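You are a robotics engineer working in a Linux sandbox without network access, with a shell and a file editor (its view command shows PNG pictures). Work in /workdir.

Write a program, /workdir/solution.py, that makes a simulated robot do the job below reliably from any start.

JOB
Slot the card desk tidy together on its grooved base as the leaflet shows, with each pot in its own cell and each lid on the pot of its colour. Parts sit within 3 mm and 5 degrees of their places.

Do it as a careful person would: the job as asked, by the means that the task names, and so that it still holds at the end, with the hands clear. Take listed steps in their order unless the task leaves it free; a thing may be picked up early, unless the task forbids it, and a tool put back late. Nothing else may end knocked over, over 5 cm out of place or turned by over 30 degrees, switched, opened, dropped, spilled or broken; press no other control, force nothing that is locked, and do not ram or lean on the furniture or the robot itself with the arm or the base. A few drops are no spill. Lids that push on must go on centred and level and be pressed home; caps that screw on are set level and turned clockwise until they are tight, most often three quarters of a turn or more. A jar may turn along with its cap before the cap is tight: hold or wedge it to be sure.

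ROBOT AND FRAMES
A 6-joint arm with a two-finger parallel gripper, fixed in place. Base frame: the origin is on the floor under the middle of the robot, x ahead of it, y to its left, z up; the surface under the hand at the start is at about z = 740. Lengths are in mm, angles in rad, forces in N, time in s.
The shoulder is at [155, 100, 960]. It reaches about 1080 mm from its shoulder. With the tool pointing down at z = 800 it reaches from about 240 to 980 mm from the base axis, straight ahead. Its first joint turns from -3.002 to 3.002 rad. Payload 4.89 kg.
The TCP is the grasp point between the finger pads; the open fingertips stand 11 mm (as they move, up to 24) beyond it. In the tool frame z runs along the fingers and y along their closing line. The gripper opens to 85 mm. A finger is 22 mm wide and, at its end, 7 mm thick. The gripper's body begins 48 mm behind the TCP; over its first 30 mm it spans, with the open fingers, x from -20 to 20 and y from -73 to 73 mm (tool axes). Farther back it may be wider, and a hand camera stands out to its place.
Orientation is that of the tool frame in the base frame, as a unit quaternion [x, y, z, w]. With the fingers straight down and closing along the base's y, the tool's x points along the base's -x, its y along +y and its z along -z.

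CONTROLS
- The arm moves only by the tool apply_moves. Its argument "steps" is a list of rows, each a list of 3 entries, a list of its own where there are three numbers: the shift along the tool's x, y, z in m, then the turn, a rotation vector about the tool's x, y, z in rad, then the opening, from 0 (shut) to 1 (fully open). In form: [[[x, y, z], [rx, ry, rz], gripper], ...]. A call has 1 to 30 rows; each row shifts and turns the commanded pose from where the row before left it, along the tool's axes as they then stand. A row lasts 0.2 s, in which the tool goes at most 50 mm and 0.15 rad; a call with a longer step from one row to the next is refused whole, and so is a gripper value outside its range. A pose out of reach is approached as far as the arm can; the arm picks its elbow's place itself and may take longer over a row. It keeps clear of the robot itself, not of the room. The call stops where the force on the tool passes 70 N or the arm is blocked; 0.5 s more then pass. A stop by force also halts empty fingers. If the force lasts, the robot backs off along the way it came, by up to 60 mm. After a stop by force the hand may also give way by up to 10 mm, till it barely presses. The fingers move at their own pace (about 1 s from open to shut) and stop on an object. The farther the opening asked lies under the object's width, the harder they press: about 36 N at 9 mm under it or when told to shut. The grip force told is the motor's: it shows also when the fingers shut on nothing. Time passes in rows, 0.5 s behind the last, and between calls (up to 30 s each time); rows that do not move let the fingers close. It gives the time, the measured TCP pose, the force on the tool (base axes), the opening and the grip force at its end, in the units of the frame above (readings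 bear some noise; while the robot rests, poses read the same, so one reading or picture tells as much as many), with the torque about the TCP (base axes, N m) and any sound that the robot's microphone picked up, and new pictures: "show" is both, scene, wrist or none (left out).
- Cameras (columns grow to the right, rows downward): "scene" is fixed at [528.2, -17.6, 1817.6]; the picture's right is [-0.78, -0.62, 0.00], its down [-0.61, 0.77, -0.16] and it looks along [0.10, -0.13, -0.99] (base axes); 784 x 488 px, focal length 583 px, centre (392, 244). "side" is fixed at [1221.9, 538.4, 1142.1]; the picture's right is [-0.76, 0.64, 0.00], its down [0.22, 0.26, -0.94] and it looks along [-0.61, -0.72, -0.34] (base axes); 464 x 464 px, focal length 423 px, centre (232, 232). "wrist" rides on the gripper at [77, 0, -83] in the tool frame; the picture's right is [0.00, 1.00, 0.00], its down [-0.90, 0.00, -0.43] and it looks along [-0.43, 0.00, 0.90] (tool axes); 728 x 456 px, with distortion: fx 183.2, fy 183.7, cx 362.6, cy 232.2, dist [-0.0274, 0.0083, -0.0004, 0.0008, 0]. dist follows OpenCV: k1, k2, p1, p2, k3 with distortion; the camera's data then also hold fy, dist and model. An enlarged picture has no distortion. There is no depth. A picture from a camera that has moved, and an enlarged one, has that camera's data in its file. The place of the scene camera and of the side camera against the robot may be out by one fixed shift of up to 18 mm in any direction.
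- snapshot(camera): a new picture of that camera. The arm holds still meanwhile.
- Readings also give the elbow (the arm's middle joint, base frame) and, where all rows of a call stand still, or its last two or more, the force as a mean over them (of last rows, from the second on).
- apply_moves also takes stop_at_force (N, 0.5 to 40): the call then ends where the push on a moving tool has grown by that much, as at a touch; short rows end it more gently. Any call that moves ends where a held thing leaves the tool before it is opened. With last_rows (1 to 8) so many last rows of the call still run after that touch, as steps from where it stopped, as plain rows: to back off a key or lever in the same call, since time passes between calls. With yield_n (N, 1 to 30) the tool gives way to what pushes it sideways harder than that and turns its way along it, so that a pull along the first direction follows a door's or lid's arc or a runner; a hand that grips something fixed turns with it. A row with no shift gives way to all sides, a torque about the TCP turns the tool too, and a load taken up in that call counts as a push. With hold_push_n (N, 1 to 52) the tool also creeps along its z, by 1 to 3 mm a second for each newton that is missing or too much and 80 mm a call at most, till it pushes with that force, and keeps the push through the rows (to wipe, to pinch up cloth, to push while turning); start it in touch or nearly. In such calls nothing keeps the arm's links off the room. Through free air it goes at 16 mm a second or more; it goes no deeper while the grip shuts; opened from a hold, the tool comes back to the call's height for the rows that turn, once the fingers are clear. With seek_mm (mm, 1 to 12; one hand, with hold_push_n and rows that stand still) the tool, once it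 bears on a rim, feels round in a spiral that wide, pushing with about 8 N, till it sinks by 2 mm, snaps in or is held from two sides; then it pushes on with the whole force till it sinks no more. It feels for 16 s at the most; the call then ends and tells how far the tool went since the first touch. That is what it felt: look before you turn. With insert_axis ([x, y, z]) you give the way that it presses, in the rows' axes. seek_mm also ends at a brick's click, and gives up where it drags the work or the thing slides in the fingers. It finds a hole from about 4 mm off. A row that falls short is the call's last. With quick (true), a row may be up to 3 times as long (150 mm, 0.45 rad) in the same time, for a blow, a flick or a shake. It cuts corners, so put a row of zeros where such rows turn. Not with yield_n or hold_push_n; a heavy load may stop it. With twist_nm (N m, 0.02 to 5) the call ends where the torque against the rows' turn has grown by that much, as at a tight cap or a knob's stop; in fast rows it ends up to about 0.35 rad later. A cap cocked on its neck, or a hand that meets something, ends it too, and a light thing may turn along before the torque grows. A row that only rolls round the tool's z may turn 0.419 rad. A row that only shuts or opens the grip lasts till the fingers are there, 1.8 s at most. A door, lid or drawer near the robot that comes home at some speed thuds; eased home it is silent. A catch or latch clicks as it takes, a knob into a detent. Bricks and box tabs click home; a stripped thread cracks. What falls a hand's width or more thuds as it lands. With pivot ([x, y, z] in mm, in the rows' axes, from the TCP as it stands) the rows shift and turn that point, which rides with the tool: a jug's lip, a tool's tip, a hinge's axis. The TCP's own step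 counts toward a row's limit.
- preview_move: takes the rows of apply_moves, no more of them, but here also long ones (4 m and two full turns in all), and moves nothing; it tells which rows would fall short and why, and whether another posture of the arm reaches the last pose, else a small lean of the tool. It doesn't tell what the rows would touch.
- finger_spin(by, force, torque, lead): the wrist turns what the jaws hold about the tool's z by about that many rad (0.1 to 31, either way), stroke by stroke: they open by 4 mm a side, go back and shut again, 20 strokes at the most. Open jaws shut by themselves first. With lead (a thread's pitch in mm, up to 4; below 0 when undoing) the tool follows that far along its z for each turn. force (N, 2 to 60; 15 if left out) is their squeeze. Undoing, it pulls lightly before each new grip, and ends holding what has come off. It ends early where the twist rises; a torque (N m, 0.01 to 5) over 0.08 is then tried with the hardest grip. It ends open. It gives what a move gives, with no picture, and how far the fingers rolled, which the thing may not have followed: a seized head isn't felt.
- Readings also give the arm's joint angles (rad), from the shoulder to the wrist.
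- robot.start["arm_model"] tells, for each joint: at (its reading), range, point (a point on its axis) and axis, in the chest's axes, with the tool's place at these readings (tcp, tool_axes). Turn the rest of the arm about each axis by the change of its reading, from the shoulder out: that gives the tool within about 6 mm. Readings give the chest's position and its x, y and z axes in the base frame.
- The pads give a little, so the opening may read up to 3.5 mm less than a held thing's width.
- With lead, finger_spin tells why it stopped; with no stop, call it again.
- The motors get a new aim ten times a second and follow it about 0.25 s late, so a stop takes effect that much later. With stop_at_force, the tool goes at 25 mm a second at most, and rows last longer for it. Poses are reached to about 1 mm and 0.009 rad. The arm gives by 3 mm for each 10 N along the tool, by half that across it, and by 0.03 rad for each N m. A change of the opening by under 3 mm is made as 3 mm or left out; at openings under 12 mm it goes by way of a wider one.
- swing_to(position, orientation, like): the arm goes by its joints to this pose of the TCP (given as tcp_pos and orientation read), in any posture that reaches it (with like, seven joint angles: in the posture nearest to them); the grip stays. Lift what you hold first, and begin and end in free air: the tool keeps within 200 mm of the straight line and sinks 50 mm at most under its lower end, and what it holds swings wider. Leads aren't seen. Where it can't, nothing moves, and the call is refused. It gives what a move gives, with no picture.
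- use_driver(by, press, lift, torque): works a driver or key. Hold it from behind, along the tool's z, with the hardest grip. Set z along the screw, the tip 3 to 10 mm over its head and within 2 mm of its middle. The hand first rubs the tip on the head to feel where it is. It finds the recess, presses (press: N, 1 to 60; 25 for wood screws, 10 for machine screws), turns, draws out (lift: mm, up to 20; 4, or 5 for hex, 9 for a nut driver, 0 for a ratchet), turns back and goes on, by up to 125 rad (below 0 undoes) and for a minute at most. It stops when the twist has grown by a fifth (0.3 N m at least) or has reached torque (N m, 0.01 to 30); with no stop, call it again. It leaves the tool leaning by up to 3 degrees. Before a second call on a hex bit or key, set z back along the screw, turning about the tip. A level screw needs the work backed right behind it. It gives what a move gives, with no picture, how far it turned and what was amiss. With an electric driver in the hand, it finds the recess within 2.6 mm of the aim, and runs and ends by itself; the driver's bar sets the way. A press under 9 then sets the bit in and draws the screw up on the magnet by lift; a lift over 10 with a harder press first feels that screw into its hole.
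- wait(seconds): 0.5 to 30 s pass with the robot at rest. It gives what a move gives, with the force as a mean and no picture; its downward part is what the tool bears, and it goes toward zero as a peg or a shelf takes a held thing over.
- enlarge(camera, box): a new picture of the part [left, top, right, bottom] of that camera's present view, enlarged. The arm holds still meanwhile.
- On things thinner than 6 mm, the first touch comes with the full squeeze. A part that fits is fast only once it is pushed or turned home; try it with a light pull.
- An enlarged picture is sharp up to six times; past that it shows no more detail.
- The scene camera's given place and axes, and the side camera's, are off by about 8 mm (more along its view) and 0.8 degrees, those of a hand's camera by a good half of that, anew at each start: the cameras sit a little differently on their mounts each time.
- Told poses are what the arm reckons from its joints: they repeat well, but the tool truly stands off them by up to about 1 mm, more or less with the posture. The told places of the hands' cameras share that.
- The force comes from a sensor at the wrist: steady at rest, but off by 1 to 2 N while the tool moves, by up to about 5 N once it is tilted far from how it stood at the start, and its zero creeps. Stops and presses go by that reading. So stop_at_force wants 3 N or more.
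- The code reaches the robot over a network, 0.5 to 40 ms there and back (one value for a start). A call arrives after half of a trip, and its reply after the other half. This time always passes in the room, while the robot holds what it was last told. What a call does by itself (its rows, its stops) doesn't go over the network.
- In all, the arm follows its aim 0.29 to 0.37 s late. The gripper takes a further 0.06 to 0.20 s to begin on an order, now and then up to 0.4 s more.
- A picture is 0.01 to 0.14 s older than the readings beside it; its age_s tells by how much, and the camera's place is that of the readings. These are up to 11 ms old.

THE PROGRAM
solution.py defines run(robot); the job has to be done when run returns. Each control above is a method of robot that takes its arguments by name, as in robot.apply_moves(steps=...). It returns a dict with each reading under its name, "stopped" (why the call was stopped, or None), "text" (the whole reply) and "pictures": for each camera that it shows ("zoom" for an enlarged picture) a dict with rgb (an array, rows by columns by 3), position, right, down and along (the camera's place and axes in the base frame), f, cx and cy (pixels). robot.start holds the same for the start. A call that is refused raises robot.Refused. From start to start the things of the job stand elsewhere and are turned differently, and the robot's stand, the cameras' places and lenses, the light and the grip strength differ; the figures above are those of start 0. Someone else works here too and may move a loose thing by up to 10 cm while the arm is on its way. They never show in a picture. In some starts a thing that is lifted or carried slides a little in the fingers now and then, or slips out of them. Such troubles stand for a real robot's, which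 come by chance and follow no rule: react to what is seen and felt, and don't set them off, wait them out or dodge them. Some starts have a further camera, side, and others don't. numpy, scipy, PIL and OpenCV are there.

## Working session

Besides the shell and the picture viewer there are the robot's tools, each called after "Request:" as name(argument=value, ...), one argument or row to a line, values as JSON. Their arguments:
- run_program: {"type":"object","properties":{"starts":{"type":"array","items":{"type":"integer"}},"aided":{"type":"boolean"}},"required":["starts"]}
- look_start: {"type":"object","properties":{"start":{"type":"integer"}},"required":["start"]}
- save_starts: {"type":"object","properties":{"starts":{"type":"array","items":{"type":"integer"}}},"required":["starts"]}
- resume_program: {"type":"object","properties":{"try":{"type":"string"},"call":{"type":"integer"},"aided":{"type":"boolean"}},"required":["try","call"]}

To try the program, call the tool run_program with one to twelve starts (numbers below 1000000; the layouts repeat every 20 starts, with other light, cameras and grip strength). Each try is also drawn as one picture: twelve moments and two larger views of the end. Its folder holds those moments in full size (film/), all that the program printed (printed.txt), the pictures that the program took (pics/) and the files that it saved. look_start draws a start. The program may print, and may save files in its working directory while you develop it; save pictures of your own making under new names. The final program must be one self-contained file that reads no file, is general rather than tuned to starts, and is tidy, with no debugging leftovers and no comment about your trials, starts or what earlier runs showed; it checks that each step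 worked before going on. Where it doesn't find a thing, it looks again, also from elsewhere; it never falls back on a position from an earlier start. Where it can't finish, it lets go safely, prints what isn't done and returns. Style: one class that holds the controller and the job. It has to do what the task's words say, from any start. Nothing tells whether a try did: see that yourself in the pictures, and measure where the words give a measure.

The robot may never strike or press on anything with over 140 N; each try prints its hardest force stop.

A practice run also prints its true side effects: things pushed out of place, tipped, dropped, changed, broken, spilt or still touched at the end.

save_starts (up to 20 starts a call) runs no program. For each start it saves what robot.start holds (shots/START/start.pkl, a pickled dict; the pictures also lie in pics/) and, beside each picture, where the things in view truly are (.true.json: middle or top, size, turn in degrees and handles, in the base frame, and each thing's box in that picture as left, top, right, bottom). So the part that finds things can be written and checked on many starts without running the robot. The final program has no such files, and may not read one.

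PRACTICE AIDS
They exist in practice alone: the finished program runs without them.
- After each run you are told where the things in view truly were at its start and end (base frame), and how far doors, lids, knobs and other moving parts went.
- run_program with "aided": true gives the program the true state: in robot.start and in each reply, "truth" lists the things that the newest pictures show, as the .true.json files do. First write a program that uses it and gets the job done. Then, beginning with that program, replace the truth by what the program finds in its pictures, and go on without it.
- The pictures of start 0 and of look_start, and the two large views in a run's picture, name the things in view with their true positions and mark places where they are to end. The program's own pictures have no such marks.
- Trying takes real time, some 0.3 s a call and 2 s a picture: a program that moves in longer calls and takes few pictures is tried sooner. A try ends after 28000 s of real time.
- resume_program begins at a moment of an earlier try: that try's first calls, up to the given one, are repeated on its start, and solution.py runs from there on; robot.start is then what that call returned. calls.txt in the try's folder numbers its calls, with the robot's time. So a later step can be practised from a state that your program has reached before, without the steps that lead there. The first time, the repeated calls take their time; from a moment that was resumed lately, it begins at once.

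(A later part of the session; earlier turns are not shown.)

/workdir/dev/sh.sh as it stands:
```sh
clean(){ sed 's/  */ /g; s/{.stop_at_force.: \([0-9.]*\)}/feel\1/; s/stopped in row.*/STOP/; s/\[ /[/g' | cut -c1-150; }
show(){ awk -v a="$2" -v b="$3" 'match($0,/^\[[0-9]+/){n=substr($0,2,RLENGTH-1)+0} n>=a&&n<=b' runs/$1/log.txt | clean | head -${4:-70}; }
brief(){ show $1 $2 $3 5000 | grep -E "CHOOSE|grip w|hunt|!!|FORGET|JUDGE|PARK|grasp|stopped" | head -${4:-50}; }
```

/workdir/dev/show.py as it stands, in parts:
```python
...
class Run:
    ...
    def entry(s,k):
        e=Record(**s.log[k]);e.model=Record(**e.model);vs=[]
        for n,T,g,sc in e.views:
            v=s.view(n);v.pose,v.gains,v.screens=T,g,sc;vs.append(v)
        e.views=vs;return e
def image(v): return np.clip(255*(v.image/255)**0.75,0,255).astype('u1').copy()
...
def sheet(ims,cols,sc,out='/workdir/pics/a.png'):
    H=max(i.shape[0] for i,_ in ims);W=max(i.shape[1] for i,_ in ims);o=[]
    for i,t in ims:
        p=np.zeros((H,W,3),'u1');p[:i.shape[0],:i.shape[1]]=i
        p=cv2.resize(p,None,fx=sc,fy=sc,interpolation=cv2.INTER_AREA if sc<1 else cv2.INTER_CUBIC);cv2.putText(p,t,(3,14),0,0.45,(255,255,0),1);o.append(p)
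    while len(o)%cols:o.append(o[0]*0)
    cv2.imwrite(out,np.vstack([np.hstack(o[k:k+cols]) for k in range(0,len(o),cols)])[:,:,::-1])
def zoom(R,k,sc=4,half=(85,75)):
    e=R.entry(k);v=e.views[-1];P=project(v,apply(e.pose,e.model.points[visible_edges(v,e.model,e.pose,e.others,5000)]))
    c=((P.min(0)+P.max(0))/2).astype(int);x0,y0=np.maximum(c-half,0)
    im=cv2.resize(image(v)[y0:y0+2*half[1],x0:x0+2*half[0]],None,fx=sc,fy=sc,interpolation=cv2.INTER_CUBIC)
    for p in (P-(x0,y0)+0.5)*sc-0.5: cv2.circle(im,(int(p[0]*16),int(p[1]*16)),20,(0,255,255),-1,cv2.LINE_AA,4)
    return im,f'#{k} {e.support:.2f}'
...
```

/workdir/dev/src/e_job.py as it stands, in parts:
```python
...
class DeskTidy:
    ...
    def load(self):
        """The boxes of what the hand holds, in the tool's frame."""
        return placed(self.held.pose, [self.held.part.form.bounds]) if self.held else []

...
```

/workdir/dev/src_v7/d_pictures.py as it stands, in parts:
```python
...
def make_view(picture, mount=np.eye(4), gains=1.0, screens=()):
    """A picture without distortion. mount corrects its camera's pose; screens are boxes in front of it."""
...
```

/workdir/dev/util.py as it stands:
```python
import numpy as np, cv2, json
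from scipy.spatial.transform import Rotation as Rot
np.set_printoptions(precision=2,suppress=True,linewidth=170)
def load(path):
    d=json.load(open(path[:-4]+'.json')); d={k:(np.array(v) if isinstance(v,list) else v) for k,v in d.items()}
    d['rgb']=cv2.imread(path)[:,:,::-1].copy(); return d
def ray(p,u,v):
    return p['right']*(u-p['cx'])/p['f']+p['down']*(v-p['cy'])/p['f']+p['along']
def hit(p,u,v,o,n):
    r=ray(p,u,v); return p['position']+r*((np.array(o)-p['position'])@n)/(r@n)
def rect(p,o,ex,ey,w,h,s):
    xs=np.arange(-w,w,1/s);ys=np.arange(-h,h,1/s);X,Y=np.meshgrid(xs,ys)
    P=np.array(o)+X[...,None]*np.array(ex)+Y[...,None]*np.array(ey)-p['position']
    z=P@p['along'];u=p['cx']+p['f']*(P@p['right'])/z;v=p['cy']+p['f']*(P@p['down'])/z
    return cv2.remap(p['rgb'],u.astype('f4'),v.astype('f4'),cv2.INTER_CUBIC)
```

Request:
run_program(
  starts=[30,31,32,33,34,35],
)

```text
start 30: the program ran to its end; ended at 772 s after 447 calls; force stops 0; side effects: none; picture: runs/037_start30/film.png
truly, at the start (base frame, mm): grooved base middle [673.0, -165.0, 749.0], turned -131.0 degrees; long card wall middle [873.0, -11.0, 775.0], turned -134.0 degrees; long card wall middle [898.0, -35.0, 775.0], turned -134.0 degrees; long card wall middle [922.0, -59.0, 775.0], turned -134.0 degrees; short card wall middle [776.0, 83.0, 770.0], turned -134.0 degrees; short card wall middle [800.0, 60.0, 770.0], turned -134.0 degrees; short card wall middle [824.0, 36.0, 770.0], turned -134.0 degrees; short card wall middle [849.0, 12.0, 770.0], turned -134.0 degrees; teal card pot middle [554.0, -263.0, 795.0], turned -6.0 degrees; orange card pot middle [436.0, -296.0, 788.0], turned 44.0 degrees; blue card pot middle [504.0, -335.0, 778.0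], turned -134.0 degrees; blue card lid middle [355.0, -254.0, 753.0], turned 87.0 degrees; red card pot middle [468.0, -141.0, 769.0], turned -120.0 degrees; red card lid middle [252.0, -420.0, 753.0], turned 71.0 degrees; yellow card pot middle [592.0, -529.0, 769.0], turned 160.0 degrees; yellow card lid middle [324.0, -331.0, 759.0], turned -145.0 degrees
truly, at the end (base frame, mm): grooved base middle [675.0, -164.0, 749.0], turned -131.0 degrees; long card wall middle [712.0, -197.0, 774.0], turned -131.0 degrees; long card wall middle [674.0, -164.0, 774.0], turned -131.0 degrees; long card wall middle [636.0, -132.0, 774.0], turned -131.0 degrees; short card wall middle [723.0, -108.0, 779.0], turned 139.0 degrees; short card wall middle [690.0, -145.0, 779.0], turned 139.0 degrees; short card wall middle [657.0, -183.0, 779.0], turned 139.0 degrees; short card wall middle [624.0, -221.0, 779.0], turned -41.0 degrees; teal card pot middle [725.0, -142.0, 804.0], turned 139.0 degrees; orange card pot middle [693.0, -180.0, 797.0], turned -131.0 degrees; blue card pot middle [660.0, -218.0, 787.0], turned -41.0 degrees; blue card lid middle [660.0, -219.0, 823.0], turned -41.0 degrees; red card pot middle [687.0, -110.0, 787.0], turned -131.0 degrees; red card lid middle [687.0, -110.0, 823.0], turned 139.0 degrees; yellow card pot middle [654.0, -148.0, 787.0], turned 139.0 degrees; yellow card lid middle [654.0, -147.0, 823.0], turned -41.0 degrees
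[447] The desk tidy is complete.

start 31: the program ran to its end; ended at 881 s after 510 calls; force stops 0; side effects: none; picture: runs/037_start31/film.png
truly, at the start (base frame, mm): grooved base middle [724.0, -59.0, 749.0], turned -129.0 degrees; long card wall middle [907.0, 94.0, 775.0], turned -140.0 degrees; long card wall middle [929.0, 68.0, 775.0], turned -140.0 degrees; long card wall middle [951.0, 42.0, 775.0], turned -140.0 degrees; short card wall middle [819.0, 198.0, 770.0], turned -140.0 degrees; short card wall middle [841.0, 172.0, 770.0], turned -140.0 degrees; short card wall middle [863.0, 146.0, 770.0], turned -140.0 degrees; short card wall middle [885.0, 120.0, 770.0], turned -140.0 degrees; teal card pot middle [418.0, -106.0, 786.0], turned -17.0 degrees; orange card pot middle [510.0, -398.0, 788.0], turned 135.0 degrees; blue card pot middle [540.0, -228.0, 778.0], turned -134.0 degrees; blue card lid middle [680.0, 109.0, 753.0], turned -140.0 degrees; red card pot middle [690.0, -401.0, 769.0], turned 5.0 degrees; red card lid middle [330.0, -190.0, 753.0], turned -79.0 degrees; yellow card pot middle [343.0, -320.0, 775.0], turned -60.0 degrees; yellow card lid middle [376.0, -413.0, 753.0], turned -120.0 degrees
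truly, at the end (base frame, mm): grooved base middle [721.0, -60.0, 749.0], turned -129.0 degrees; long card wall middle [759.0, -93.0, 774.0], turned -129.0 degrees; long card wall middle [721.0, -61.0, 774.0], turned -130.0 degrees; long card wall middle [682.0, -29.0, 774.0], turned -129.0 degrees; short card wall middle [769.0, -3.0, 779.0], turned -39.0 degrees; short card wall middle [737.0, -42.0, 779.0], turned 141.0 degrees; short card wall middle [705.0, -80.0, 779.0], turned 140.0 degrees; short card wall middle [673.0, -119.0, 779.0], turned 140.0 degrees; teal card pot middle [773.0, -37.0, 804.0], turned 141.0 degrees; orange card pot middle [741.0, -76.0, 797.0], turned -39.0 degrees; blue card pot middle [708.0, -115.0, 787.0], turned -41.0 degrees; blue card lid middle [708.0, -114.0, 823.0], turned 49.0 degrees; red card pot middle [733.0, -7.0, 787.0], turned -130.0 degrees; red card lid middle [733.0, -6.0, 823.0], turned -130.0 degrees; yellow card pot middle [702.0, -45.0, 787.0], turned -40.0 degrees; yellow card lid middle [703.0, -45.0, 823.0], turned -40.0 degrees
[409] yellow lid: it is not seen in its place
[457] red lid: it is not seen in its place
[510] The desk tidy is complete.

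start 32: the program ran to its end; ended at 762 s after 456 calls; force stops 0; side effects: none; picture: runs/037_start32/film.png
truly, at the start (base frame, mm): grooved base middle [790.0, -121.0, 749.0], turned -131.0 degrees; long card wall middle [990.0, 37.0, 775.0], turned -136.0 degrees; long card wall middle [1013.0, 12.0, 775.0], turned -136.0 degrees; long card wall middle [1037.0, -12.0, 775.0], turned -136.0 degrees; short card wall middle [896.0, 135.0, 770.0], turned -136.0 degrees; short card wall middle [919.0, 111.0, 770.0], turned -136.0 degrees; short card wall middle [943.0, 86.0, 770.0], turned -136.0 degrees; short card wall middle [966.0, 62.0, 770.0], turned -136.0 degrees; teal card pot middle [453.0, -353.0, 795.0], turned -32.0 degrees; orange card pot middle [534.0, -140.0, 779.0], turned -28.0 degrees; blue card pot middle [628.0, -300.0, 778.0], turned -137.0 degrees; blue card lid middle [678.0, -367.0, 762.0], turned 153.0 degrees; red card pot middle [556.0, -435.0, 778.0], turned 81.0 degrees; red card lid middle [648.0, -57.0, 753.0], turned -139.0 degrees; yellow card pot middle [363.0, -318.0, 769.0], turned -61.0 degrees; yellow card lid middle [500.0, -567.0, 753.0], turned -152.0 degrees
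truly, at the end (base frame, mm): grooved base middle [790.0, -122.0, 749.0], turned -131.0 degrees; long card wall middle [828.0, -155.0, 774.0], turned -131.0 degrees; long card wall middle [791.0, -122.0, 774.0], turned -131.0 degrees; long card wall middle [753.0, -89.0, 774.0], turned -131.0 degrees; short card wall middle [840.0, -65.0, 779.0], turned -41.0 degrees; short card wall middle [807.0, -103.0, 779.0], turned 139.0 degrees; short card wall middle [774.0, -140.0, 779.0], turned 139.0 degrees; short card wall middle [741.0, -178.0, 779.0], turned 139.0 degrees; teal card pot middle [842.0, -100.0, 804.0], turned 139.0 degrees; orange card pot middle [809.0, -138.0, 797.0], turned 139.0 degrees; blue card pot middle [776.0, -176.0, 787.0], turned -41.0 degrees; blue card lid middle [776.0, -176.0, 823.0], turned -41.0 degrees; red card pot middle [805.0, -68.0, 787.0], turned 48.0 degrees; red card lid middle [805.0, -68.0, 823.0], turned 138.0 degrees; yellow card pot middle [772.0, -105.0, 787.0], turned 48.0 degrees; yellow card lid middle [772.0, -105.0, 823.0], turned -42.0 degrees
[456] The desk tidy is complete.

start 33: the program ran to its end; ended at 865 s after 518 calls; force stops 0; side effects: none; picture: runs/037_start33/film.png
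truly, at the start (base frame, mm): grooved base middle [630.0, -95.0, 749.0], turned -136.0 degrees; long card wall middle [856.0, 37.0, 775.0], turned -131.0 degrees; long card wall middle [882.0, 14.0, 775.0], turned -131.0 degrees; long card wall middle [907.0, -8.0, 775.0], turned -131.0 degrees; short card wall middle [754.0, 127.0, 770.0], turned -131.0 degrees; short card wall middle [780.0, 104.0, 770.0], turned -131.0 degrees; short card wall middle [805.0, 82.0, 770.0], turned -131.0 degrees; short card wall middle [831.0, 59.0, 770.0], turned -131.0 degrees; teal card pot middle [548.0, -380.0, 795.0], turned 131.0 degrees; orange card pot middle [441.0, -437.0, 788.0], turned -69.0 degrees; blue card pot middle [469.0, -299.0, 778.0], turned -134.0 degrees; blue card lid middle [684.0, -219.0, 753.0], turned -161.0 degrees; red card pot middle [569.0, -519.0, 769.0], turned -85.0 degrees; red card lid middle [440.0, -88.0, 753.0], turned -165.0 degrees; yellow card pot middle [561.0, -293.0, 778.0], turned -2.0 degrees; yellow card lid middle [280.0, -303.0, 758.0], turned 130.0 degrees
truly, at the end (base frame, mm): grooved base middle [630.0, -94.0, 749.0], turned -135.0 degrees; long card wall middle [665.0, -130.0, 774.0], turned -135.0 degrees; long card wall middle [630.0, -94.0, 774.0], turned -135.0 degrees; long card wall middle [595.0, -59.0, 774.0], turned -135.0 degrees; short card wall middle [683.0, -41.0, 779.0], turned -45.0 degrees; short card wall middle [647.0, -76.0, 779.0], turned 135.0 degrees; short card wall middle [612.0, -111.0, 779.0], turned 135.0 degrees; short card wall middle [577.0, -147.0, 779.0], turned 135.0 degrees; teal card pot middle [683.0, -76.0, 804.0], turned -45.0 degrees; orange card pot middle [647.0, -111.0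, 797.0], turned 134.0 degrees; blue card pot middle [612.0, -147.0, 787.0], turned 135.0 degrees; blue card lid middle [612.0, -147.0, 823.0], turned 45.0 degrees; red card pot middle [647.0, -41.0, 787.0], turned -135.0 degrees; red card lid middle [646.0, -41.0, 823.0], turned 135.0 degrees; yellow card pot middle [612.0, -76.0, 787.0], turned 45.0 degrees; yellow card lid middle [613.0, -76.0, 823.0], turned -134.0 degrees
[518] The desk tidy is complete.

start 34: the program ran to its end; ended at 958 s after 560 calls; force stops 0; side effects: none; picture: runs/037_start34/film.png
truly, at the start (base frame, mm): grooved base middle [808.0, -172.0, 749.0], turned -140.0 degrees; long card wall middle [997.0, -35.0, 775.0], turned -134.0 degrees; long card wall middle [1021.0, -58.0, 775.0], turned -134.0 degrees; long card wall middle [1046.0, -82.0, 775.0], turned -134.0 degrees; short card wall middle [899.0, 60.0, 770.0], turned -134.0 degrees; short card wall middle [924.0, 36.0, 770.0], turned -134.0 degrees; short card wall middle [948.0, 13.0, 770.0], turned -134.0 degrees; short card wall middle [973.0, -11.0, 770.0], turned -134.0 degrees; teal card pot middle [510.0, -233.0, 786.0], turned 159.0 degrees; orange card pot middle [856.0, -305.0, 779.0], turned -164.0 degrees; blue card pot middle [610.0, -370.0, 778.0], turned -134.0 degrees; blue card lid middle [653.0, -306.0, 762.0], turned 66.0 degrees; red card pot middle [637.0, -459.0, 778.0], turned 112.0 degrees; red card lid middle [594.0, -560.0, 761.0], turned 28.0 degrees; yellow card pot middle [739.0, -25.0, 769.0], turned 146.0 degrees; yellow card lid middle [378.0, -360.0, 753.0], turned -136.0 degrees
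truly, at the end (base frame, mm): grooved base middle [805.0, -175.0, 749.0], turned -141.0 degrees; long card wall middle [837.0, -213.0, 774.0], turned -141.0 degrees; long card wall middle [805.0, -174.0, 774.0], turned -141.0 degrees; long card wall middle [774.0, -135.0, 774.0], turned -141.0 degrees; short card wall middle [864.0, -127.0, 779.0], turned -51.0 degrees; short card wall middle [824.0, -159.0, 779.0], turned -51.0 degrees; short card wall middle [786.0, -190.0, 779.0], turned -51.0 degrees; short card wall middle [747.0, -222.0, 779.0], turned 129.0 degrees; teal card pot middle [860.0, -163.0, 804.0], turned -51.0 degrees; orange card pot middle [821.0, -194.0, 797.0], turned 39.0 degrees; blue card pot middle [782.0, -226.0, 787.0], turned 39.0 degrees; blue card lid middle [782.0, -225.0, 823.0], turned -141.0 degrees; red card pot middle [828.0, -124.0, 787.0], turned 39.0 degrees; red card lid middle [828.0, -124.0, 823.0], turned 39.0 degrees; yellow card pot middle [790.0, -155.0, 787.0], turned 129.0 degrees; yellow card lid middle [790.0, -155.0, 823.0], turned 129.0 degrees
[466] red lid: it is not seen in its place
[538] blue lid: it is not seen in its place
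[560] The desk tidy is complete.

start 35: the program ran to its end; ended at 863 s after 490 calls; force stops 0; side effects: none; picture: runs/037_start35/film.png
truly, at the start (base frame, mm): grooved base middle [671.0, -97.0, 749.0], turned -136.0 degrees; long card wall middle [876.0, 64.0, 775.0], turned -141.0 degrees; long card wall middle [897.0, 38.0, 775.0], turned -141.0 degrees; long card wall middle [918.0, 11.0, 775.0], turned -141.0 degrees; short card wall middle [790.0, 170.0, 770.0], turned -141.0 degrees; short card wall middle [812.0, 144.0, 770.0], turned -141.0 degrees; short card wall middle [833.0, 117.0, 770.0], turned -141.0 degrees; short card wall middle [854.0, 91.0, 770.0], turned -141.0 degrees; teal card pot middle [320.0, -189.0, 786.0], turned -51.0 degrees; orange card pot middle [707.0, -281.0, 779.0], turned -163.0 degrees; blue card pot middle [504.0, -264.0, 778.0], turned -134.0 degrees; blue card lid middle [544.0, -23.0, 753.0], turned -18.0 degrees; red card pot middle [276.0, -424.0, 769.0], turned -148.0 degrees; red card lid middle [427.0, -520.0, 753.0], turned -80.0 degrees; yellow card pot middle [578.0, -238.0, 778.0], turned -148.0 degrees; yellow card lid middle [504.0, -468.0, 754.0], turned -74.0 degrees
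truly, at the end (base frame, mm): grooved base middle [673.0, -95.0, 749.0], turned -135.0 degrees; long card wall middle [708.0, -130.0, 774.0], turned -135.0 degrees; long card wall middle [674.0, -95.0, 774.0], turned -135.0 degrees; long card wall middle [638.0, -59.0, 774.0], turned -135.0 degrees; short card wall middle [727.0, -42.0, 779.0], turned -45.0 degrees; short card wall middle [691.0, -77.0, 779.0], turned 135.0 degrees; short card wall middle [656.0, -112.0, 779.0], turned 135.0 degrees; short card wall middle [620.0, -148.0, 779.0], turned 135.0 degrees; teal card pot middle [727.0, -77.0, 804.0], turned 135.0 degrees; orange card pot middle [691.0, -112.0, 797.0], turned 45.0 degrees; blue card pot middle [655.0, -148.0, 787.0], turned -45.0 degrees; blue card lid middle [655.0, -148.0, 823.0], turned 135.0 degrees; red card pot middle [692.0, -42.0, 787.0], turned -46.0 degrees; red card lid middle [692.0, -41.0, 823.0], turned -136.0 degrees; yellow card pot middle [656.0, -78.0, 787.0], turned 135.0 degrees; yellow card lid middle [657.0, -78.0, 823.0], turned 45.0 degrees
[269] green pot: it slipped out of the fingers
[331] red pot: it slipped out of the fingers
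[365] green lid: it has shifted
[490] The desk tidy is complete.
```

```bash
cd /workdir; . dev/sh.sh; for s in 31 34; do grep -B6 -A0 "not seen in its place" runs/037_start$s/log.txt | clean | grep -v "in goal"; done; grep -h "JUDGE green" runs/03[67]*/log.txt | clean | cut -c1-90 | awk 'NR%4==3||NR%4==0' | head -30
```

```text
 fit#174 track pic [409] sup 0.72/491 [0.21 0.54 0.01 -0. 0. 0.22]
 fit#175 track pic [409] sup 0.97/217 [-0.04 -0.67 0. 0. 0. -0.19]
 fit#176 measure pic [409] sup 0.73/129 [-0.8 -0.53 0.29 -0.02 0.3 -0.88]
 fit#177 measure pic [409] sup 0.87/128 [0.49 -0.88 3.19 -1.5 -0.19 -0.43]
[409 t685 c53] JUDGE yellow lid False [-0.17 0.36 3.25 -0.18 1.5 -0.28] base [720.82 -60.45 -129.17]
!! yellow lid: it is not seen in its place
--
 fit#241 track pic [457] sup 0.72/468 [0.17 0.31 -0. -0. -0. 0.08]
 fit#242 track pic [457] sup 0.65/160 [0.24 0.46 0. -0. 0. -0.05]
 fit#243 measure pic [457] sup 0.79/91 [-1.01 -0.26 0.01 0.07 -0.36 -0.41]
 fit#244 measure pic [457] sup 0.94/91 [1.68 -0.94 5.45 -2.31 -1.9 0.66]
[457 t778 c66] JUDGE red lid False [0.28 1.31 5.43 1.9 -2.31 0.66] base [721.4 -61.25 -129.14]
!! red lid: it is not seen in its place
 fit#192 track pic [466] sup 0.76/553 [-0.31 -0.73 0.01 -0. -0. -0.01]
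 fit#193 track pic [466] sup 0.88/214 [0.62 -0.31 -0. 0. -0. 0.02]
 fit#194 measure pic [466] sup 0.53/136 [1.05 -2.71 0.2 0.13 0.04 0.88]
 fit#195 measure pic [466] sup 0.92/147 [1.12 5.79 7.47 9.3 -1.15 1.6 ]
[466 t793 c52] JUDGE red lid False [-0.06 -4.7 7.61 -9.29 1.13 1.62] base [803.9 -174.52 -141.18]
!! red lid: it is not seen in its place
--
 fit#253 track pic [538] sup 0.79/649 [-0.69 0.93 0. -0. -0. -0.07]
 fit#254 track pic [538] sup 0.87/161 [0.43 -0.24 -0. 0. 0. -0.08]
 fit#255 measure pic [538] sup 0.82/130 [0.55 -0.8 0.36 -0.03 -0.12 0.21]
 fit#256 measure pic [538] sup 0.97/130 [2. -0.79 3.07 -0.15 -1.16 0.33]
[538 t910 c65] JUDGE blue lid False [0.76 0.25 3.18 -0.14 -1.16 0.02] base [804.67 -174.86 -141.28]
!! blue lid: it is not seen in its place
[496 t868 c76] JUDGE green lid True [-0.78 0.65 0.5 0.12 0.36 -0.23] base [454.48 478.65 -
[350 t628 c67] JUDGE green pot True [-0.89 0.06 0.23 0.16 -0.56 0.09] base [730.71 -129.06
[404 t621 c46] JUDGE green pot True [-0.42 0.47 0.1 0.24 0.09 0.08] base [781.1 -124.63 -1
[489 t769 c53] JUDGE green lid True [0.1 0.56 0.19 0.09 -0.12 -0.36] base [781.45 -124.57 
[339 t619 c56] JUDGE green lid True [-0.49 1.23 0.26 0.08 -0.08 0.55] base [672.14 -141.06
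[440 t770 c64] JUDGE green lid True [-0.64 1.33 0.35 0.15 -0.02 0.48] base [671.53 -141.16
[507 t848 c65] JUDGE green lid True [-0.46 0.13 -0.31 -0.08 -0.24 -0.39] base [672.87 -135
[284 t500 c53] JUDGE green pot True [-0.52 0.38 0.25 0.2 -0.4 -0.06] base [487.59 -495.58 
[271 t480 c44] JUDGE green pot True [0.5 -0.77 0.15 0.21 -0.05 0.23] base [673.3 -163.97 -
[345 t601 c49] JUDGE green lid True [1.96 -0.92 0.26 0.12 -0.07 0.57] base [673.78 -164.18
[381 t641 c52] JUDGE green lid True [0.5 0.04 0.32 0.1 -0.08 0.41] base [721.02 -60.39 -12
[509 t872 c81] JUDGE green lid True [0.37 0.24 0.46 0.37 -0.14 0.41] base [720.63 -60.6 -1
[455 t756 c57] JUDGE green lid True [-1.35 -0.69 0.01 0.12 0.34 0.85] base [790.49 -121.89
[336 t549 c46] JUDGE green pot True [-0.82 -0.4 0.17 0.08 -0.1 -0.09] base [630.34 -94.33 
[299 t524 c43] JUDGE green pot True [0.03 0.59 0.22 0.08 -0.03 0.14] base [804.82 -174.62 
[404 t692 c49] JUDGE green lid True [0.56 1.11 0.32 -0.03 0.02 -0.98] base [805.21 -174.66
[396 t705 c81] JUDGE green lid True [-0.29 0.22 0.31 -0.01 -0.01 -0.21] base [673.15 -95.5
[489 t854 c90] JUDGE green lid True [-0.17 0.12 -0.44 -0. 0.12 -0.43] base [673.39 -95.21 
```

```bash
cd /workdir/dev; cat > t_last.py <<'EOF'
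"""t_last.py run start... : the last picture of each run, cropped round the tidy"""
import sys
from show import *
ims=[]
for a in sys.argv[1:]:
    R=Run(a);calls=sorted(R.files)
    im=image(make_view(load(R.files[calls[-2]])))
    ims.append((im[:,100:-100],a))
sheet(ims,4,0.62)
EOF
python3 t_last.py 36_24 36_25 36_26 36_27 36_28 36_29 37_30 37_31 37_32 37_33 37_34 37_35
```

```text
(no output)
```

View /workdir/pics/a.png

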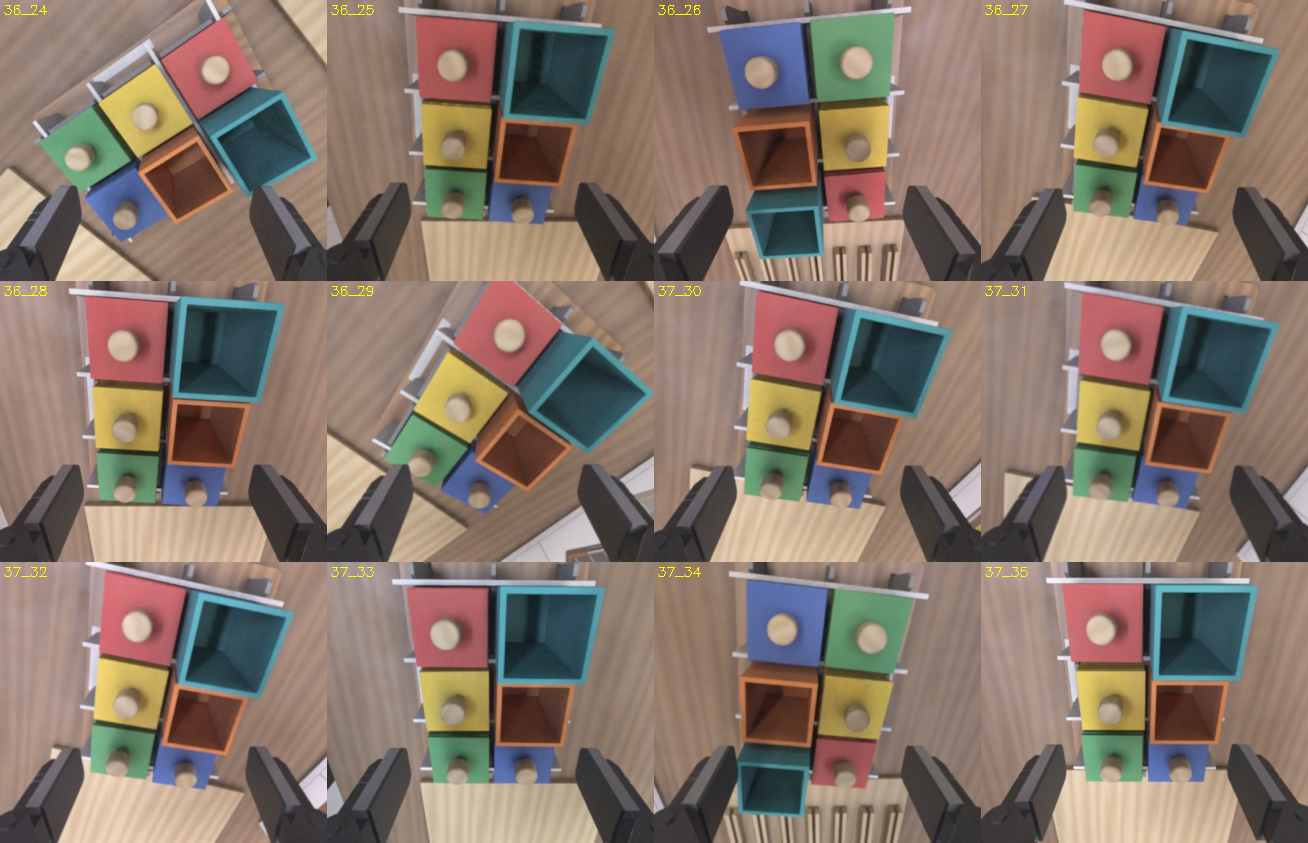

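```bash
cd /workdir; . dev/sh.sh; show 037_start34 440 510 80 | grep -v recognise | cut -c1-120; echo; show 037_start31 445 470 40 | grep -v recognise| cut -c1-120; cd dev; python3 - <<'EOF'
from show import *
A=Run('37_34');B=Run('37_31')
sheet([zoom(A,194),zoom(A,195),zoom(A,255),zoom(A,256),zoom(B,243),zoom(B,244),zoom(B,176),zoom(B,177)],4,0.5)
EOF
```

```text
[440 t759 c51] grasp [-0.17 -0.02 -0.76 0.09 0.43 -0.24] gap 15.1 29.0 F [-0.1, 0.6, 0.0]
 fit#189 check_hold pic [445] sup 0.50/116 [-0.15 -0.63 0.33 0.11 -0.16 0.42]
 fit#190 check_hold pic [445] sup 0.87/116 [1.08 -0.19 0.77 1.27 -5.36 0.56]
[445 t767 c51] hold change (tool axes) [1.08 -0.19 0.77 1.27 -5.36 0.56]
 fit#191 socket pic [445] sup 0.99/104 [0.59 -0.68 0.3 0.01 -0.01 0.01]
[446 t768 c51] in goal [-0.48 0.36 30.88 0.14 0.12 0.18] F [-2.0, -0.7, 0.0] gap 15.1 
[447 t770 c51] feel6 in goal [0.04 -0.43 9.78 0.14 0.12 0.18] F [-1.8, -0.6, 0.2] gap 15.1 
[448 t771 c51] in goal [0.04 -0.43 9.98 0.14 0.12 0.18] F [-1.7, -0.5, 0.2] gap 15.1 
[449 t772 c51] in goal [0.04 -0.43 9.88 0.14 0.12 0.18] F [-1.5, -0.8, 0.5] gap 15.1 
[450 t773 c51] in goal [-0.08 0.69 9.78 0.14 0.12 0.18] F [-1.5, -1.1, 0.1] gap 15.1 
[451 t774 c51] in goal [0.71 -0.07 9.58 0.14 0.12 0.18] F [-2.0, -1.0, 0.5] gap 15.1 
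[452 t776 c51] in goal [-0.61 -0.29 9.78 0.14 0.12 0.18] F [-2.3, -0.9, 0.6] gap 15.1 
[453 t777 c51] in goal [-0.08 0.69 9.58 0.14 0.12 0.18] F [-1.8, -0.9, 0.3] gap 15.1 
[454 t778 c51] in goal [0.02 -0.93 9.38 0.14 0.12 0.18] F [-1.8, -0.4, 0.1] gap 15.1 
[455 t779 c51] in goal [-0. 0.63 9.58 0.14 0.12 0.18] F [-2.1, -0.2, -0.1] gap 15.1 
[456 t780 c51] feel8.0 in goal [0.07 -0.28 3.24 -0.23 -0.19 0.18] F [-1.0, -1.3, 1.5] gap 15.1 STOP
[457 t782 c51] in goal [0.9 -0.73 5.03 -0.17 -0.31 0.09] F [-2.0, -1.0, -0.6] gap 15.1 
[458 t783 c51] feel8.0 in goal [0.93 -0.97 2.84 -0.23 -0.19 0.18] F [-2.0, -0.9, 1.3] gap 15.1 STOP
[459 t784 c51] in goal [-0.85 1.07 4.54 -0.18 -0.29 0.2 ] F [-2.0, -0.9, -0.4] gap 15.1 
[460 t786 c51] feel8.0 in goal [-0.92 0.9 3.24 -0.22 -0.21 0.08] F [-1.6, -1.2, 1.1] gap 15.1 STOP
[461 t787 c52] in goal [0.96 0.13 4.84 -0.18 -0.29 0.2 ] F [-1.7, -1.1, -0.4] gap 15.1 
[462 t788 c52] feel8.0 in goal [0.69 -0.13 2.94 -0.22 -0.21 0.08] F [-1.7, -1.2, 0.8] gap 15.1 STOP
 fit#192 track pic [466] sup 0.76/553 [-0.31 -0.73 0.01 -0. -0. -0.01]
 fit#193 track pic [466] sup 0.88/214 [0.62 -0.31 -0. 0. -0. 0.02]
 fit#194 measure pic [466] sup 0.53/136 [1.05 -2.71 0.2 0.13 0.04 0.88]
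 fit#195 measure pic [466] sup 0.92/147 [1.12 5.79 7.47 9.3 -1.15 1.6 ]
[466 t793 c52] JUDGE red lid False [-0.06 -4.7 7.61 -9.29 1.13 1.62] base [803.9 -174.52 -141.18]
!! red lid: it is not seen in its place
 fit#196 track pic [468] sup 0.79/512 [-0.35 0.95 0.01 -0. -0. 0.08]
 fit#197 track pic [468] sup 0.79/514 [-6.25 3.01 0. -0. -0. -5.88]
 fit#198 track pic [468] sup 0.67/198 [0.47 -0.77 -0. -0. 0. -0.1 ]
[468 t797 c53] FORGET red lid [824.32 -120.23 830.34] 
[468 t797 c53] SEARCH red lid [824.32 -120.23 830.34]
 hunt#235 pics [472, 474, 478, 480] red lid merit 0.74 sup 0.86/516 at [826.07 -122.19 826.77] up [-0. 0.15 0.99]
 fit#237 search pic [472, 474, 478, 480] sup 0.86/516 [-0.02 -0. 0.01 0.03 0.06 0.02]
 fit#238 search pic [472, 474, 478, 480] sup 0.85/516 [-0.01 -0. -0.01 0. 0.04 -0.01]
[480 t815 c62] JUDGE red lid False [-0.19 -2.05 4.05 -8.47 -0.36 1.33] base [803.92 -174.74 -141.2 ]
[480 t815 c62] CHOOSE red lid at [826.08 -122.2 826.78] up [-0. 0.15 0.99] yaw 40
[480 t815 c63] grip w 15.7 [-0. 0. 35.13] z [0. -0. -1.] x [0. 1. 0.] tilt 8
 fit#239 measure pic [482] sup 0.76/132 [0.33 0.86 0.86 0.75 -0.08 0.18]
 fit#240 measure pic [482] sup 0.74/132 [0.35 0.8 0.68 0.44 -0.11 0.21]
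[485 t836 c63] grasp [0.53 -0.37 0.01 -0.15 0.39 0.2 ] gap 15.7 28.7 F [0.5, 0.0, 0.1]
 fit#241 check_hold pic [490] sup 0.67/99 [-0.22 -0.77 0.15 0.11 -0.11 -0.18]
 fit#242 check_hold pic [490] sup 0.85/100 [-1.13 -0.44 2.77 0.01 -1.88 0.37]
[490 t842 c63] hold change (tool axes) [-0.22 -0.77 0.15 0.11 -0.11 -0.18]
 fit#243 socket pic [490] sup 0.94/77 [-0.47 -0.01 0.01 -0. -0. 0.38]
[491 t843 c63] in goal [-0.25 -0.13 30.53 0.17 0.04 -0.15] F [-0.6, -0.4, 0.0] gap 15.7 
[492 t845 c63] feel6 in goal [-0. -0.41 10.43 0.12 0.14 -0.15] F [-0.1, -0.1, 0.2] gap 15.7 
[493 t846 c63] in goal [-0. -0.41 10.63 0.12 0.14 -0.15] F [-0.6, 0.2, 0.0] gap 15.7 
[494 t847 c63] in goal [-0.16 1.14 10.43 0.12 0.14 -0.15] F [-0.2, -0.1, 0.2] gap 15.7 
[495 t848 c63] in goal [-0.15 -0.42 10.43 0.12 0.14 -0.15] F [0.0, 0.1, 0.2] gap 15.7 
[496 t849 c63] in goal [-0.15 -0.42 10.53 0.12 0.14 -0.15] F [-0.1, 0.1, 0.1] gap 15.7 
[497 t851 c63] feel8.0 in goal [-0.47 -0.45 0.74 0.01 0.09 -0.15] F [0.2, -0.3, 1.1] gap 15.7 STOP
[498 t852 c63] in goal [0.27 -1.66 2.73 0.12 0.14 -0.15] F [-0.3, -0.1, 0.0] gap 15.7 
[499 t854 c63] feel8.0 in goal [0.61 -2.03 0.83 0.06 -0.01 0. ] F [0.2, -0.1, 0.9] gap 15.7 STOP
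[500 t855 c63] in goal [-0.82 1.28 2.33 0.12 0.14 -0.15] F [-0.1, -0.4, -0.3] gap 15.7 
[501 t856 c63] feel8.0 in goal [-0.72 1.25 0.73 0.06 -0.01 -0.15] F [0.3, -0.1, 0.8] gap 15.7 STOP
[502 t858 c63] in goal [-0.74 -0.2 2.33 0.12 0.14 -0.15] F [0.0, 0.4, -0.2] gap 15.7 
[503 t859 c63] feel8.0 in goal [-0.44 -0.14 0.93 0.06 -0.01 -0.15] F [0.4, 0.6, 0.6] gap 15.7 STOP
 fit#244 track pic [507] sup 0.79/497 [-0.86 0.34 0.01 -0. -0. 0.11]
 fit#245 track pic [507] sup 0.94/201 [0.61 -0.47 -0. 0. -0. -0.04]
 fit#246 measure pic [507] sup 0.85/131 [-0.3 -0.98 0.19 0.18 -0.01 -0.48]
 fit#247 measure pic [507] sup 0.87/130 [-0.32 -0.49 1.13 0.69 0.06 -0.48]
[507 t863 c63] JUDGE red lid True [0.07 0.72 0.2 -0.18 0.01 -0.11] base [804.03 -174.49 -141.14]
[507 t863 c63] CHOOSE blue lid at [652.7 -306.49 761.58] up [-0.01 -0. 1. ] yaw 66
[507 t863 c64] grip w 15.7 [0. 0. 35.13] z [0. -0. -1.] x [1. 0. 0.] tilt 1
 fit#248 measure pic [510] sup 0.85/131 [0.16 0.19 0.08 -0.07 -0.13 0.01]
 fit#249 measure pic [510] sup 0.80/133 [0.5 0.22 0.84 0.25 -1.4 -0.05]

[445 t764 c66] in goal [0.15 0.73 10.44 -0.21 -0.22 -0.11] F [0.4, -0.9, -0.2] gap 15.7 
[446 t765 c66] in goal [-0.07 -0.74 10.64 -0.21 -0.22 -0.11] F [0.4, -0.4, -0.3] gap 15.7 
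[447 t767 c66] feel8.0 in goal [-0.16 -0.59 0.04 -0.1 -0.18 -0.11] F [0.2, -0.1, 0.4] gap 15.7 STOP
[448 t768 c66] in goal [-1.56 -0.66 2.04 -0.21 -0.22 -0.11] F [-0.1, -0.6, -0.3] gap 15.7 
[449 t769 c66] feel8.0 in goal [-1.3 -0.52 -0.06 -0.07 -0.29 -0.11] F [0.4, -0.4, 0.8] gap 15.7 STOP
[450 t770 c66] in goal [1.45 -0.4 1.64 -0.21 -0.22 -0.11] F [0.4, 0.0, 0.0] gap 15.7 
[451 t772 c66] feel8.0 in goal [1.62 -0.46 -0.26 -0.07 -0.29 -0.11] F [0.4, -0.2, 0.8] gap 15.7 STOP
[452 t773 c66] in goal [0.05 -0.25 1.84 -0.21 -0.22 -0.11] F [0.1, -0.4, -0.3] gap 15.7 
[453 t774 c66] feel8.0 in goal [0.14 -0.15 -0.16 -0.25 -0.11 -0.11] F [0.9, -0.3, 0.9] gap 15.7 STOP
 fit#241 track pic [457] sup 0.72/468 [0.17 0.31 -0. -0. -0. 0.08]
 fit#242 track pic [457] sup 0.65/160 [0.24 0.46 0. -0. 0. -0.05]
 fit#243 measure pic [457] sup 0.79/91 [-1.01 -0.26 0.01 0.07 -0.36 -0.41]
 fit#244 measure pic [457] sup 0.94/91 [1.68 -0.94 5.45 -2.31 -1.9 0.66]
[457 t778 c66] JUDGE red lid False [0.28 1.31 5.43 1.9 -2.31 0.66] base [721.4 -61.25 -129.14]
!! red lid: it is not seen in its place
 fit#245 track pic [459] sup 0.79/517 [-0.62 -0.71 0.02 0. -0. 0.06]
 fit#246 track pic [459] sup 0.81/517 [-0.65 -0.72 0.01 0. -0. 0.07]
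 fit#247 track pic [459] sup 0.95/155 [0.28 0.09 -0. -0. -0. -0.19]
[459 t781 c67] FORGET red lid [734.25 -7.09 828.14] 
[459 t781 c67] SEARCH red lid [734.25 -7.09 828.14]
 hunt#283 pics [462, 467, 469, 471] red lid merit 0.70 sup 0.81/548 at [733.11 -6.18 823.1 ] up [0.01 -0.01 1. ]
 fit#285 search pic [462, 467, 469, 471] sup 0.79/548 [-0.07 0.03 0.27 -0.34 -0.24 -0.1 ]
 fit#286 search pic [462, 467, 469, 471] sup 0.80/548 [-0.03 0.02 -0.01 -0.18 0.13 -0.09]
```

View /workdir/pics/a.png

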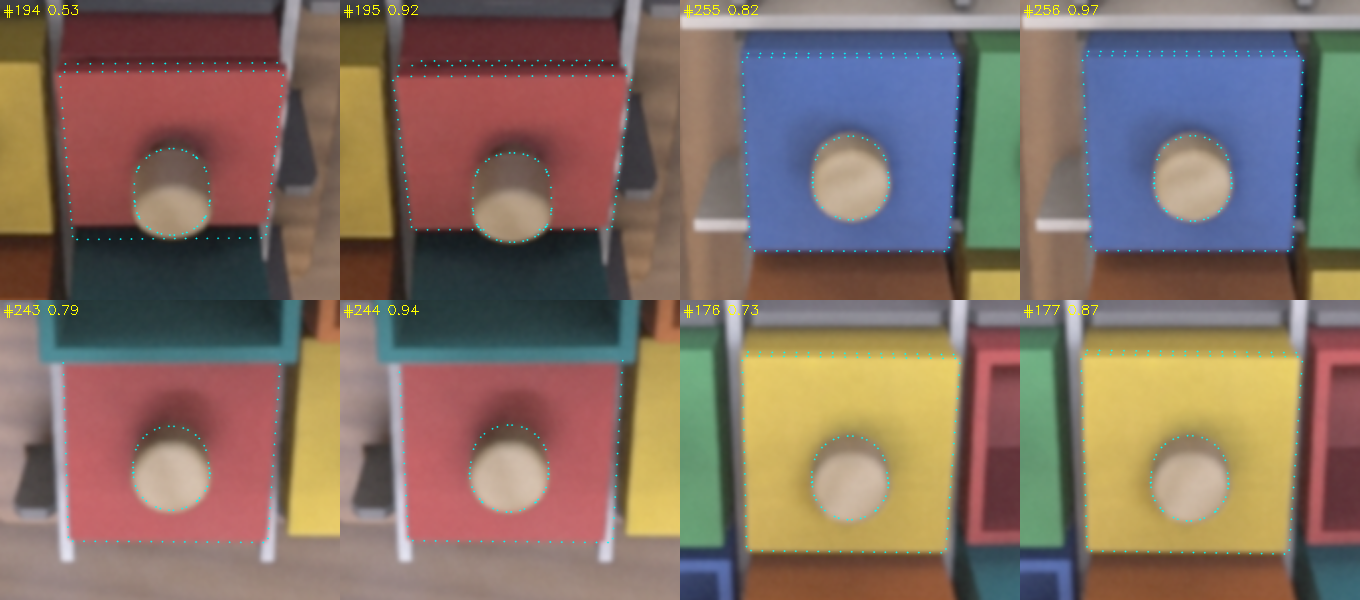

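```bash
cd /workdir; grep -E "hunt.*blue lid" runs/035_start8/log.txt | cut -c1-150 | head -40; cat dev/t_hunt2.py; cd dev; python3 - <<'EOF'
from show import *
A=Run('35_8')
e=A.entry(644)
sheet([(image(v)[60:400,190:540],f'p{v.n}') for v in e.views],4,1.0)
EOF
```

```text
      hunt#644 pics [669, 671, 675, 677] blue lid merit 0.48 sup 0.59/455 at [ 648.58 -188.81  819.79] up [-0.04  0.    1.  ]
      hunt#654 pics [683, 685, 687, 691] blue lid merit 0.27 sup 0.31/546 at [1180.99   22.92  788.42] up [ 0.24 -0.48 -0.84]
      hunt#682 pics [693, 695, 697, 699] blue lid merit 0.23 sup 0.26/587 at [1197.03   20.64  788.66] up [-0.38  0.41  0.83]
      hunt#717 pics [712, 716, 718, 720] blue lid merit 0.38 sup 0.49/605 at [ 648.92 -188.14  820.15] up [-0.21  0.15 -0.97]
      hunt#770 pics [749, 753, 755, 759] blue lid merit 0.48 sup 0.59/504 at [ 648.62 -188.58  819.62] up [-0.02  0.03  1.  ]
      hunt#798 pics [778, 782, 784, 788] blue lid merit 0.45 sup 0.56/431 at [ 649.82 -188.    821.29] up [ 0.06 -0.01  1.  ]
      hunt#807 pics [795, 797, 799, 801] blue lid merit 0.17 sup 0.19/570 at [1114.98  129.14  769.06] up [-0.06  0.6   0.8 ]
      hunt#832 pics [803, 805, 807, 809] blue lid merit 0.27 sup 0.32/467 at [1177.02   20.34  788.31] up [ 0.53 -0.21 -0.82]
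      hunt#876 pics [822, 826, 828, 832] blue lid merit 0.45 sup 0.56/459 at [ 648.7  -188.78  820.08] up [-0.02  0.    1.  ]
      hunt#885 pics [839, 841, 843, 845] blue lid merit 0.24 sup 0.29/451 at [1182.27   22.77  789.73] up [ 0.13 -0.55 -0.82]
      hunt#905 pics [850, 852, 856, 858] blue lid merit 0.32 sup 0.47/475 at [ 657.27 -174.12  828.52] up [ 0.4   0.91 -0.07]
      hunt#951 pics [868, 872, 874, 876] blue lid merit 0.43 sup 0.61/621 at [ 649.82 -187.87  816.57] up [ 0.01  0.13 -0.99]
      hunt#999 pics [905, 907, 911, 913] blue lid merit 0.41 sup 0.64/560 at [ 648.82 -189.05  809.8 ] up [-0.02  0.11 -0.99]
      hunt#1027 pics [923, 925, 927, 932] blue lid merit 0.53 sup 0.66/469 at [ 649.71 -187.78  821.88] up [0.03 0.01 1.  ]
      hunt#1055 pics [944, 948, 950, 952] blue lid merit 0.52 sup 0.63/457 at [ 648.63 -189.07  820.28] up [-0.02 -0.    1.  ]
      hunt#1080 pics [967, 971, 973, 977] blue lid merit 0.54 sup 0.69/214 at [ 648.55 -188.77  821.62] up [-0.    0.06  1.  ]
      hunt#1108 pics [981, 985, 987, 989] blue lid merit 0.55 sup 0.67/498 at [ 649.32 -188.62  820.41] up [ 0.05 -0.03  1.  ]
      hunt#1120 pics [995, 999, 1001, 1003] blue lid merit 0.23 sup 0.27/490 at [1194.36   24.67  792.82] up [-0.51  0.37  0.78]
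      hunt#1144 pics [1005, 1007, 1009, 1011] blue lid merit 0.27 sup 0.32/500 at [1195.28   21.37  787.17] up [-0.43  0.42  0.8 ]
      hunt#1186 pics [1024, 1026, 1030, 1032] blue lid merit 0.48 sup 0.59/494 at [ 648.48 -188.72  820.54] up [-0.05  0.01  1.  ]
      hunt#1234 pics [1059, 1063, 1065, 1067] blue lid merit 0.39 sup 0.48/444 at [ 648.66 -188.83  820.05] up [-0.03 -0.02  1.  ]
      hunt#1246 pics [1073, 1077, 1081, 1083] blue lid merit 0.17 sup 0.21/497 at [1195.16   25.62  792.7 ] up [-0.17  0.51  0.85]
      hunt#1267 pics [1085, 1087, 1089, 1091] blue lid merit 0.21 sup 0.25/507 at [1196.36   20.15  788.28] up [-0.39  0.36  0.85]
      hunt#1294 pics [1096, 1100, 1104, 1106] blue lid merit 0.34 sup 0.44/401 at [ 642.54 -176.49  837.41] up [-0.16 -0.84  0.52]
      hunt#1337 pics [1116, 1120, 1122, 1124] blue lid merit 0.46 sup 0.58/418 at [ 648.41 -188.82  820.18] up [-0.03  0.01  1.  ]
      hunt#1362 pics [1138, 1140, 1143, 1147] blue lid merit 0.41 sup 0.50/253 at [ 647.34 -187.57  823.96] up [ 0.   -0.16  0.99]
      hunt#1390 pics [1157, 1161, 1163, 1165] blue lid merit 0.51 sup 0.64/460 at [ 648.58 -188.78  820.88] up [-0.04  0.01  1.  ]
      hunt#1409 pics [1174, 1176, 1180, 1182] blue lid merit 0.57 sup 0.79/486 at [ 649.17 -188.44  810.41] up [-0.04 -0.07 -1.  ]
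      hunt#1445 pics [1188, 1190, 1194, 1198] blue lid merit 0.50 sup 0.58/469 at [ 648.91 -188.51  809.83] up [-0.1   0.01 -1.  ]
      hunt#1462 pics [1204, 1206, 1208, 1212] blue lid merit 0.34 sup 0.39/517 at [1195.12   21.49  787.72] up [-0.21  0.57  0.79]
      hunt#1481 pics [1214, 1216, 1218, 1220] blue lid merit 0.28 sup 0.33/560 at [1051.15   95.65  778.49] up [-0.36  0.69  0.63]
      hunt#1527 pics [1250, 1252, 1254, 1256] blue lid merit 0.32 sup 0.42/623 at [ 655.05 -185.27  827.17] up [ 0.49 -0.87 -0.1 ]
      hunt#1549 pics [1265, 1268, 1270, 1272] blue lid merit 0.62 sup 0.82/549 at [ 649.36 -193.08  824.01] up [0.7  0.62 0.35]
# re-run all logged hunts of some runs with the present code
import sys,re,time;sys.path.insert(0,'/workdir/dev')
from show import *
FORMS={n:(f,c,p) for n,f,c,p in leaflet_steps()}
def hunts(R):
    for l in open(R.dir+'/log.txt'):
        m=re.search(r'hunt#(\d+) pics .* (\w+) (lid|pot|long wall|short wall) merit (\S+) sup (\S+) at (\[.*?\]) up (\[.*?\])',l)
        if m: yield m
def is_twin(b,colour,kind):
    h=np.sort(b[1])
    if colour=='grey': return abs(h[0]-1.5)<.01 and not (abs(h[1]-22.5)<.01 or abs(h[2]-22.5)<.01)
    return False
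for name in sys.argv[2:]:
    R=Run(name)
    for m in list(hunts(R))[:int(sys.argv[1])]:
        if len(sys.argv[1])>1 and m[1] not in sys.argv[1]: continue
        k,colour,kind=int(m[1]),m[2],m[3];e=R.entry(k)
        form,_,place=FORMS[{'long wall':'back long wall','short wall':'short wall 1'}.get(kind,f'{colour} {kind}')]
        if colour=='grey': tw=[b for b in e.others if is_twin(b,colour,kind)]
        else:
            n=(5 if kind=='lid' else 3*(colour in('green','yellow','red','blue')));tw=e.others[:n]
            if n and abs(np.sort(tw[0][1])[2]-22.5)>.01: tw=[]
        ot=[b for b in e.others if not any(b is t for t in tw)]
        mid=apply(e.pose,form.bounds[0][:3,3]);t=time.time()
        place=min((p for f_,c,p in FORMS.values() if f_.kind==kind and c==colour),key=lambda p:length(apply(R.d['base']@p,form.hub)-mid))
        f=hunt(e.views,form,colour,mid,tw,ot,[R.d['base']@place])
        print(name,k,colour,kind,'was',m[4],m[5],m[6],'| now %.2f %.2f cov %.2f'%(f.merit,f.support,coverage(e.views,form,colour,f.pose,e.others)),(apply(f.pose,form.bounds[0][:3,3])-mid).round(),f.pose[2,:3].round(1),e.pose[2,:3].round(1),'%.0fs'%(time.time()-t),flush=True)
```

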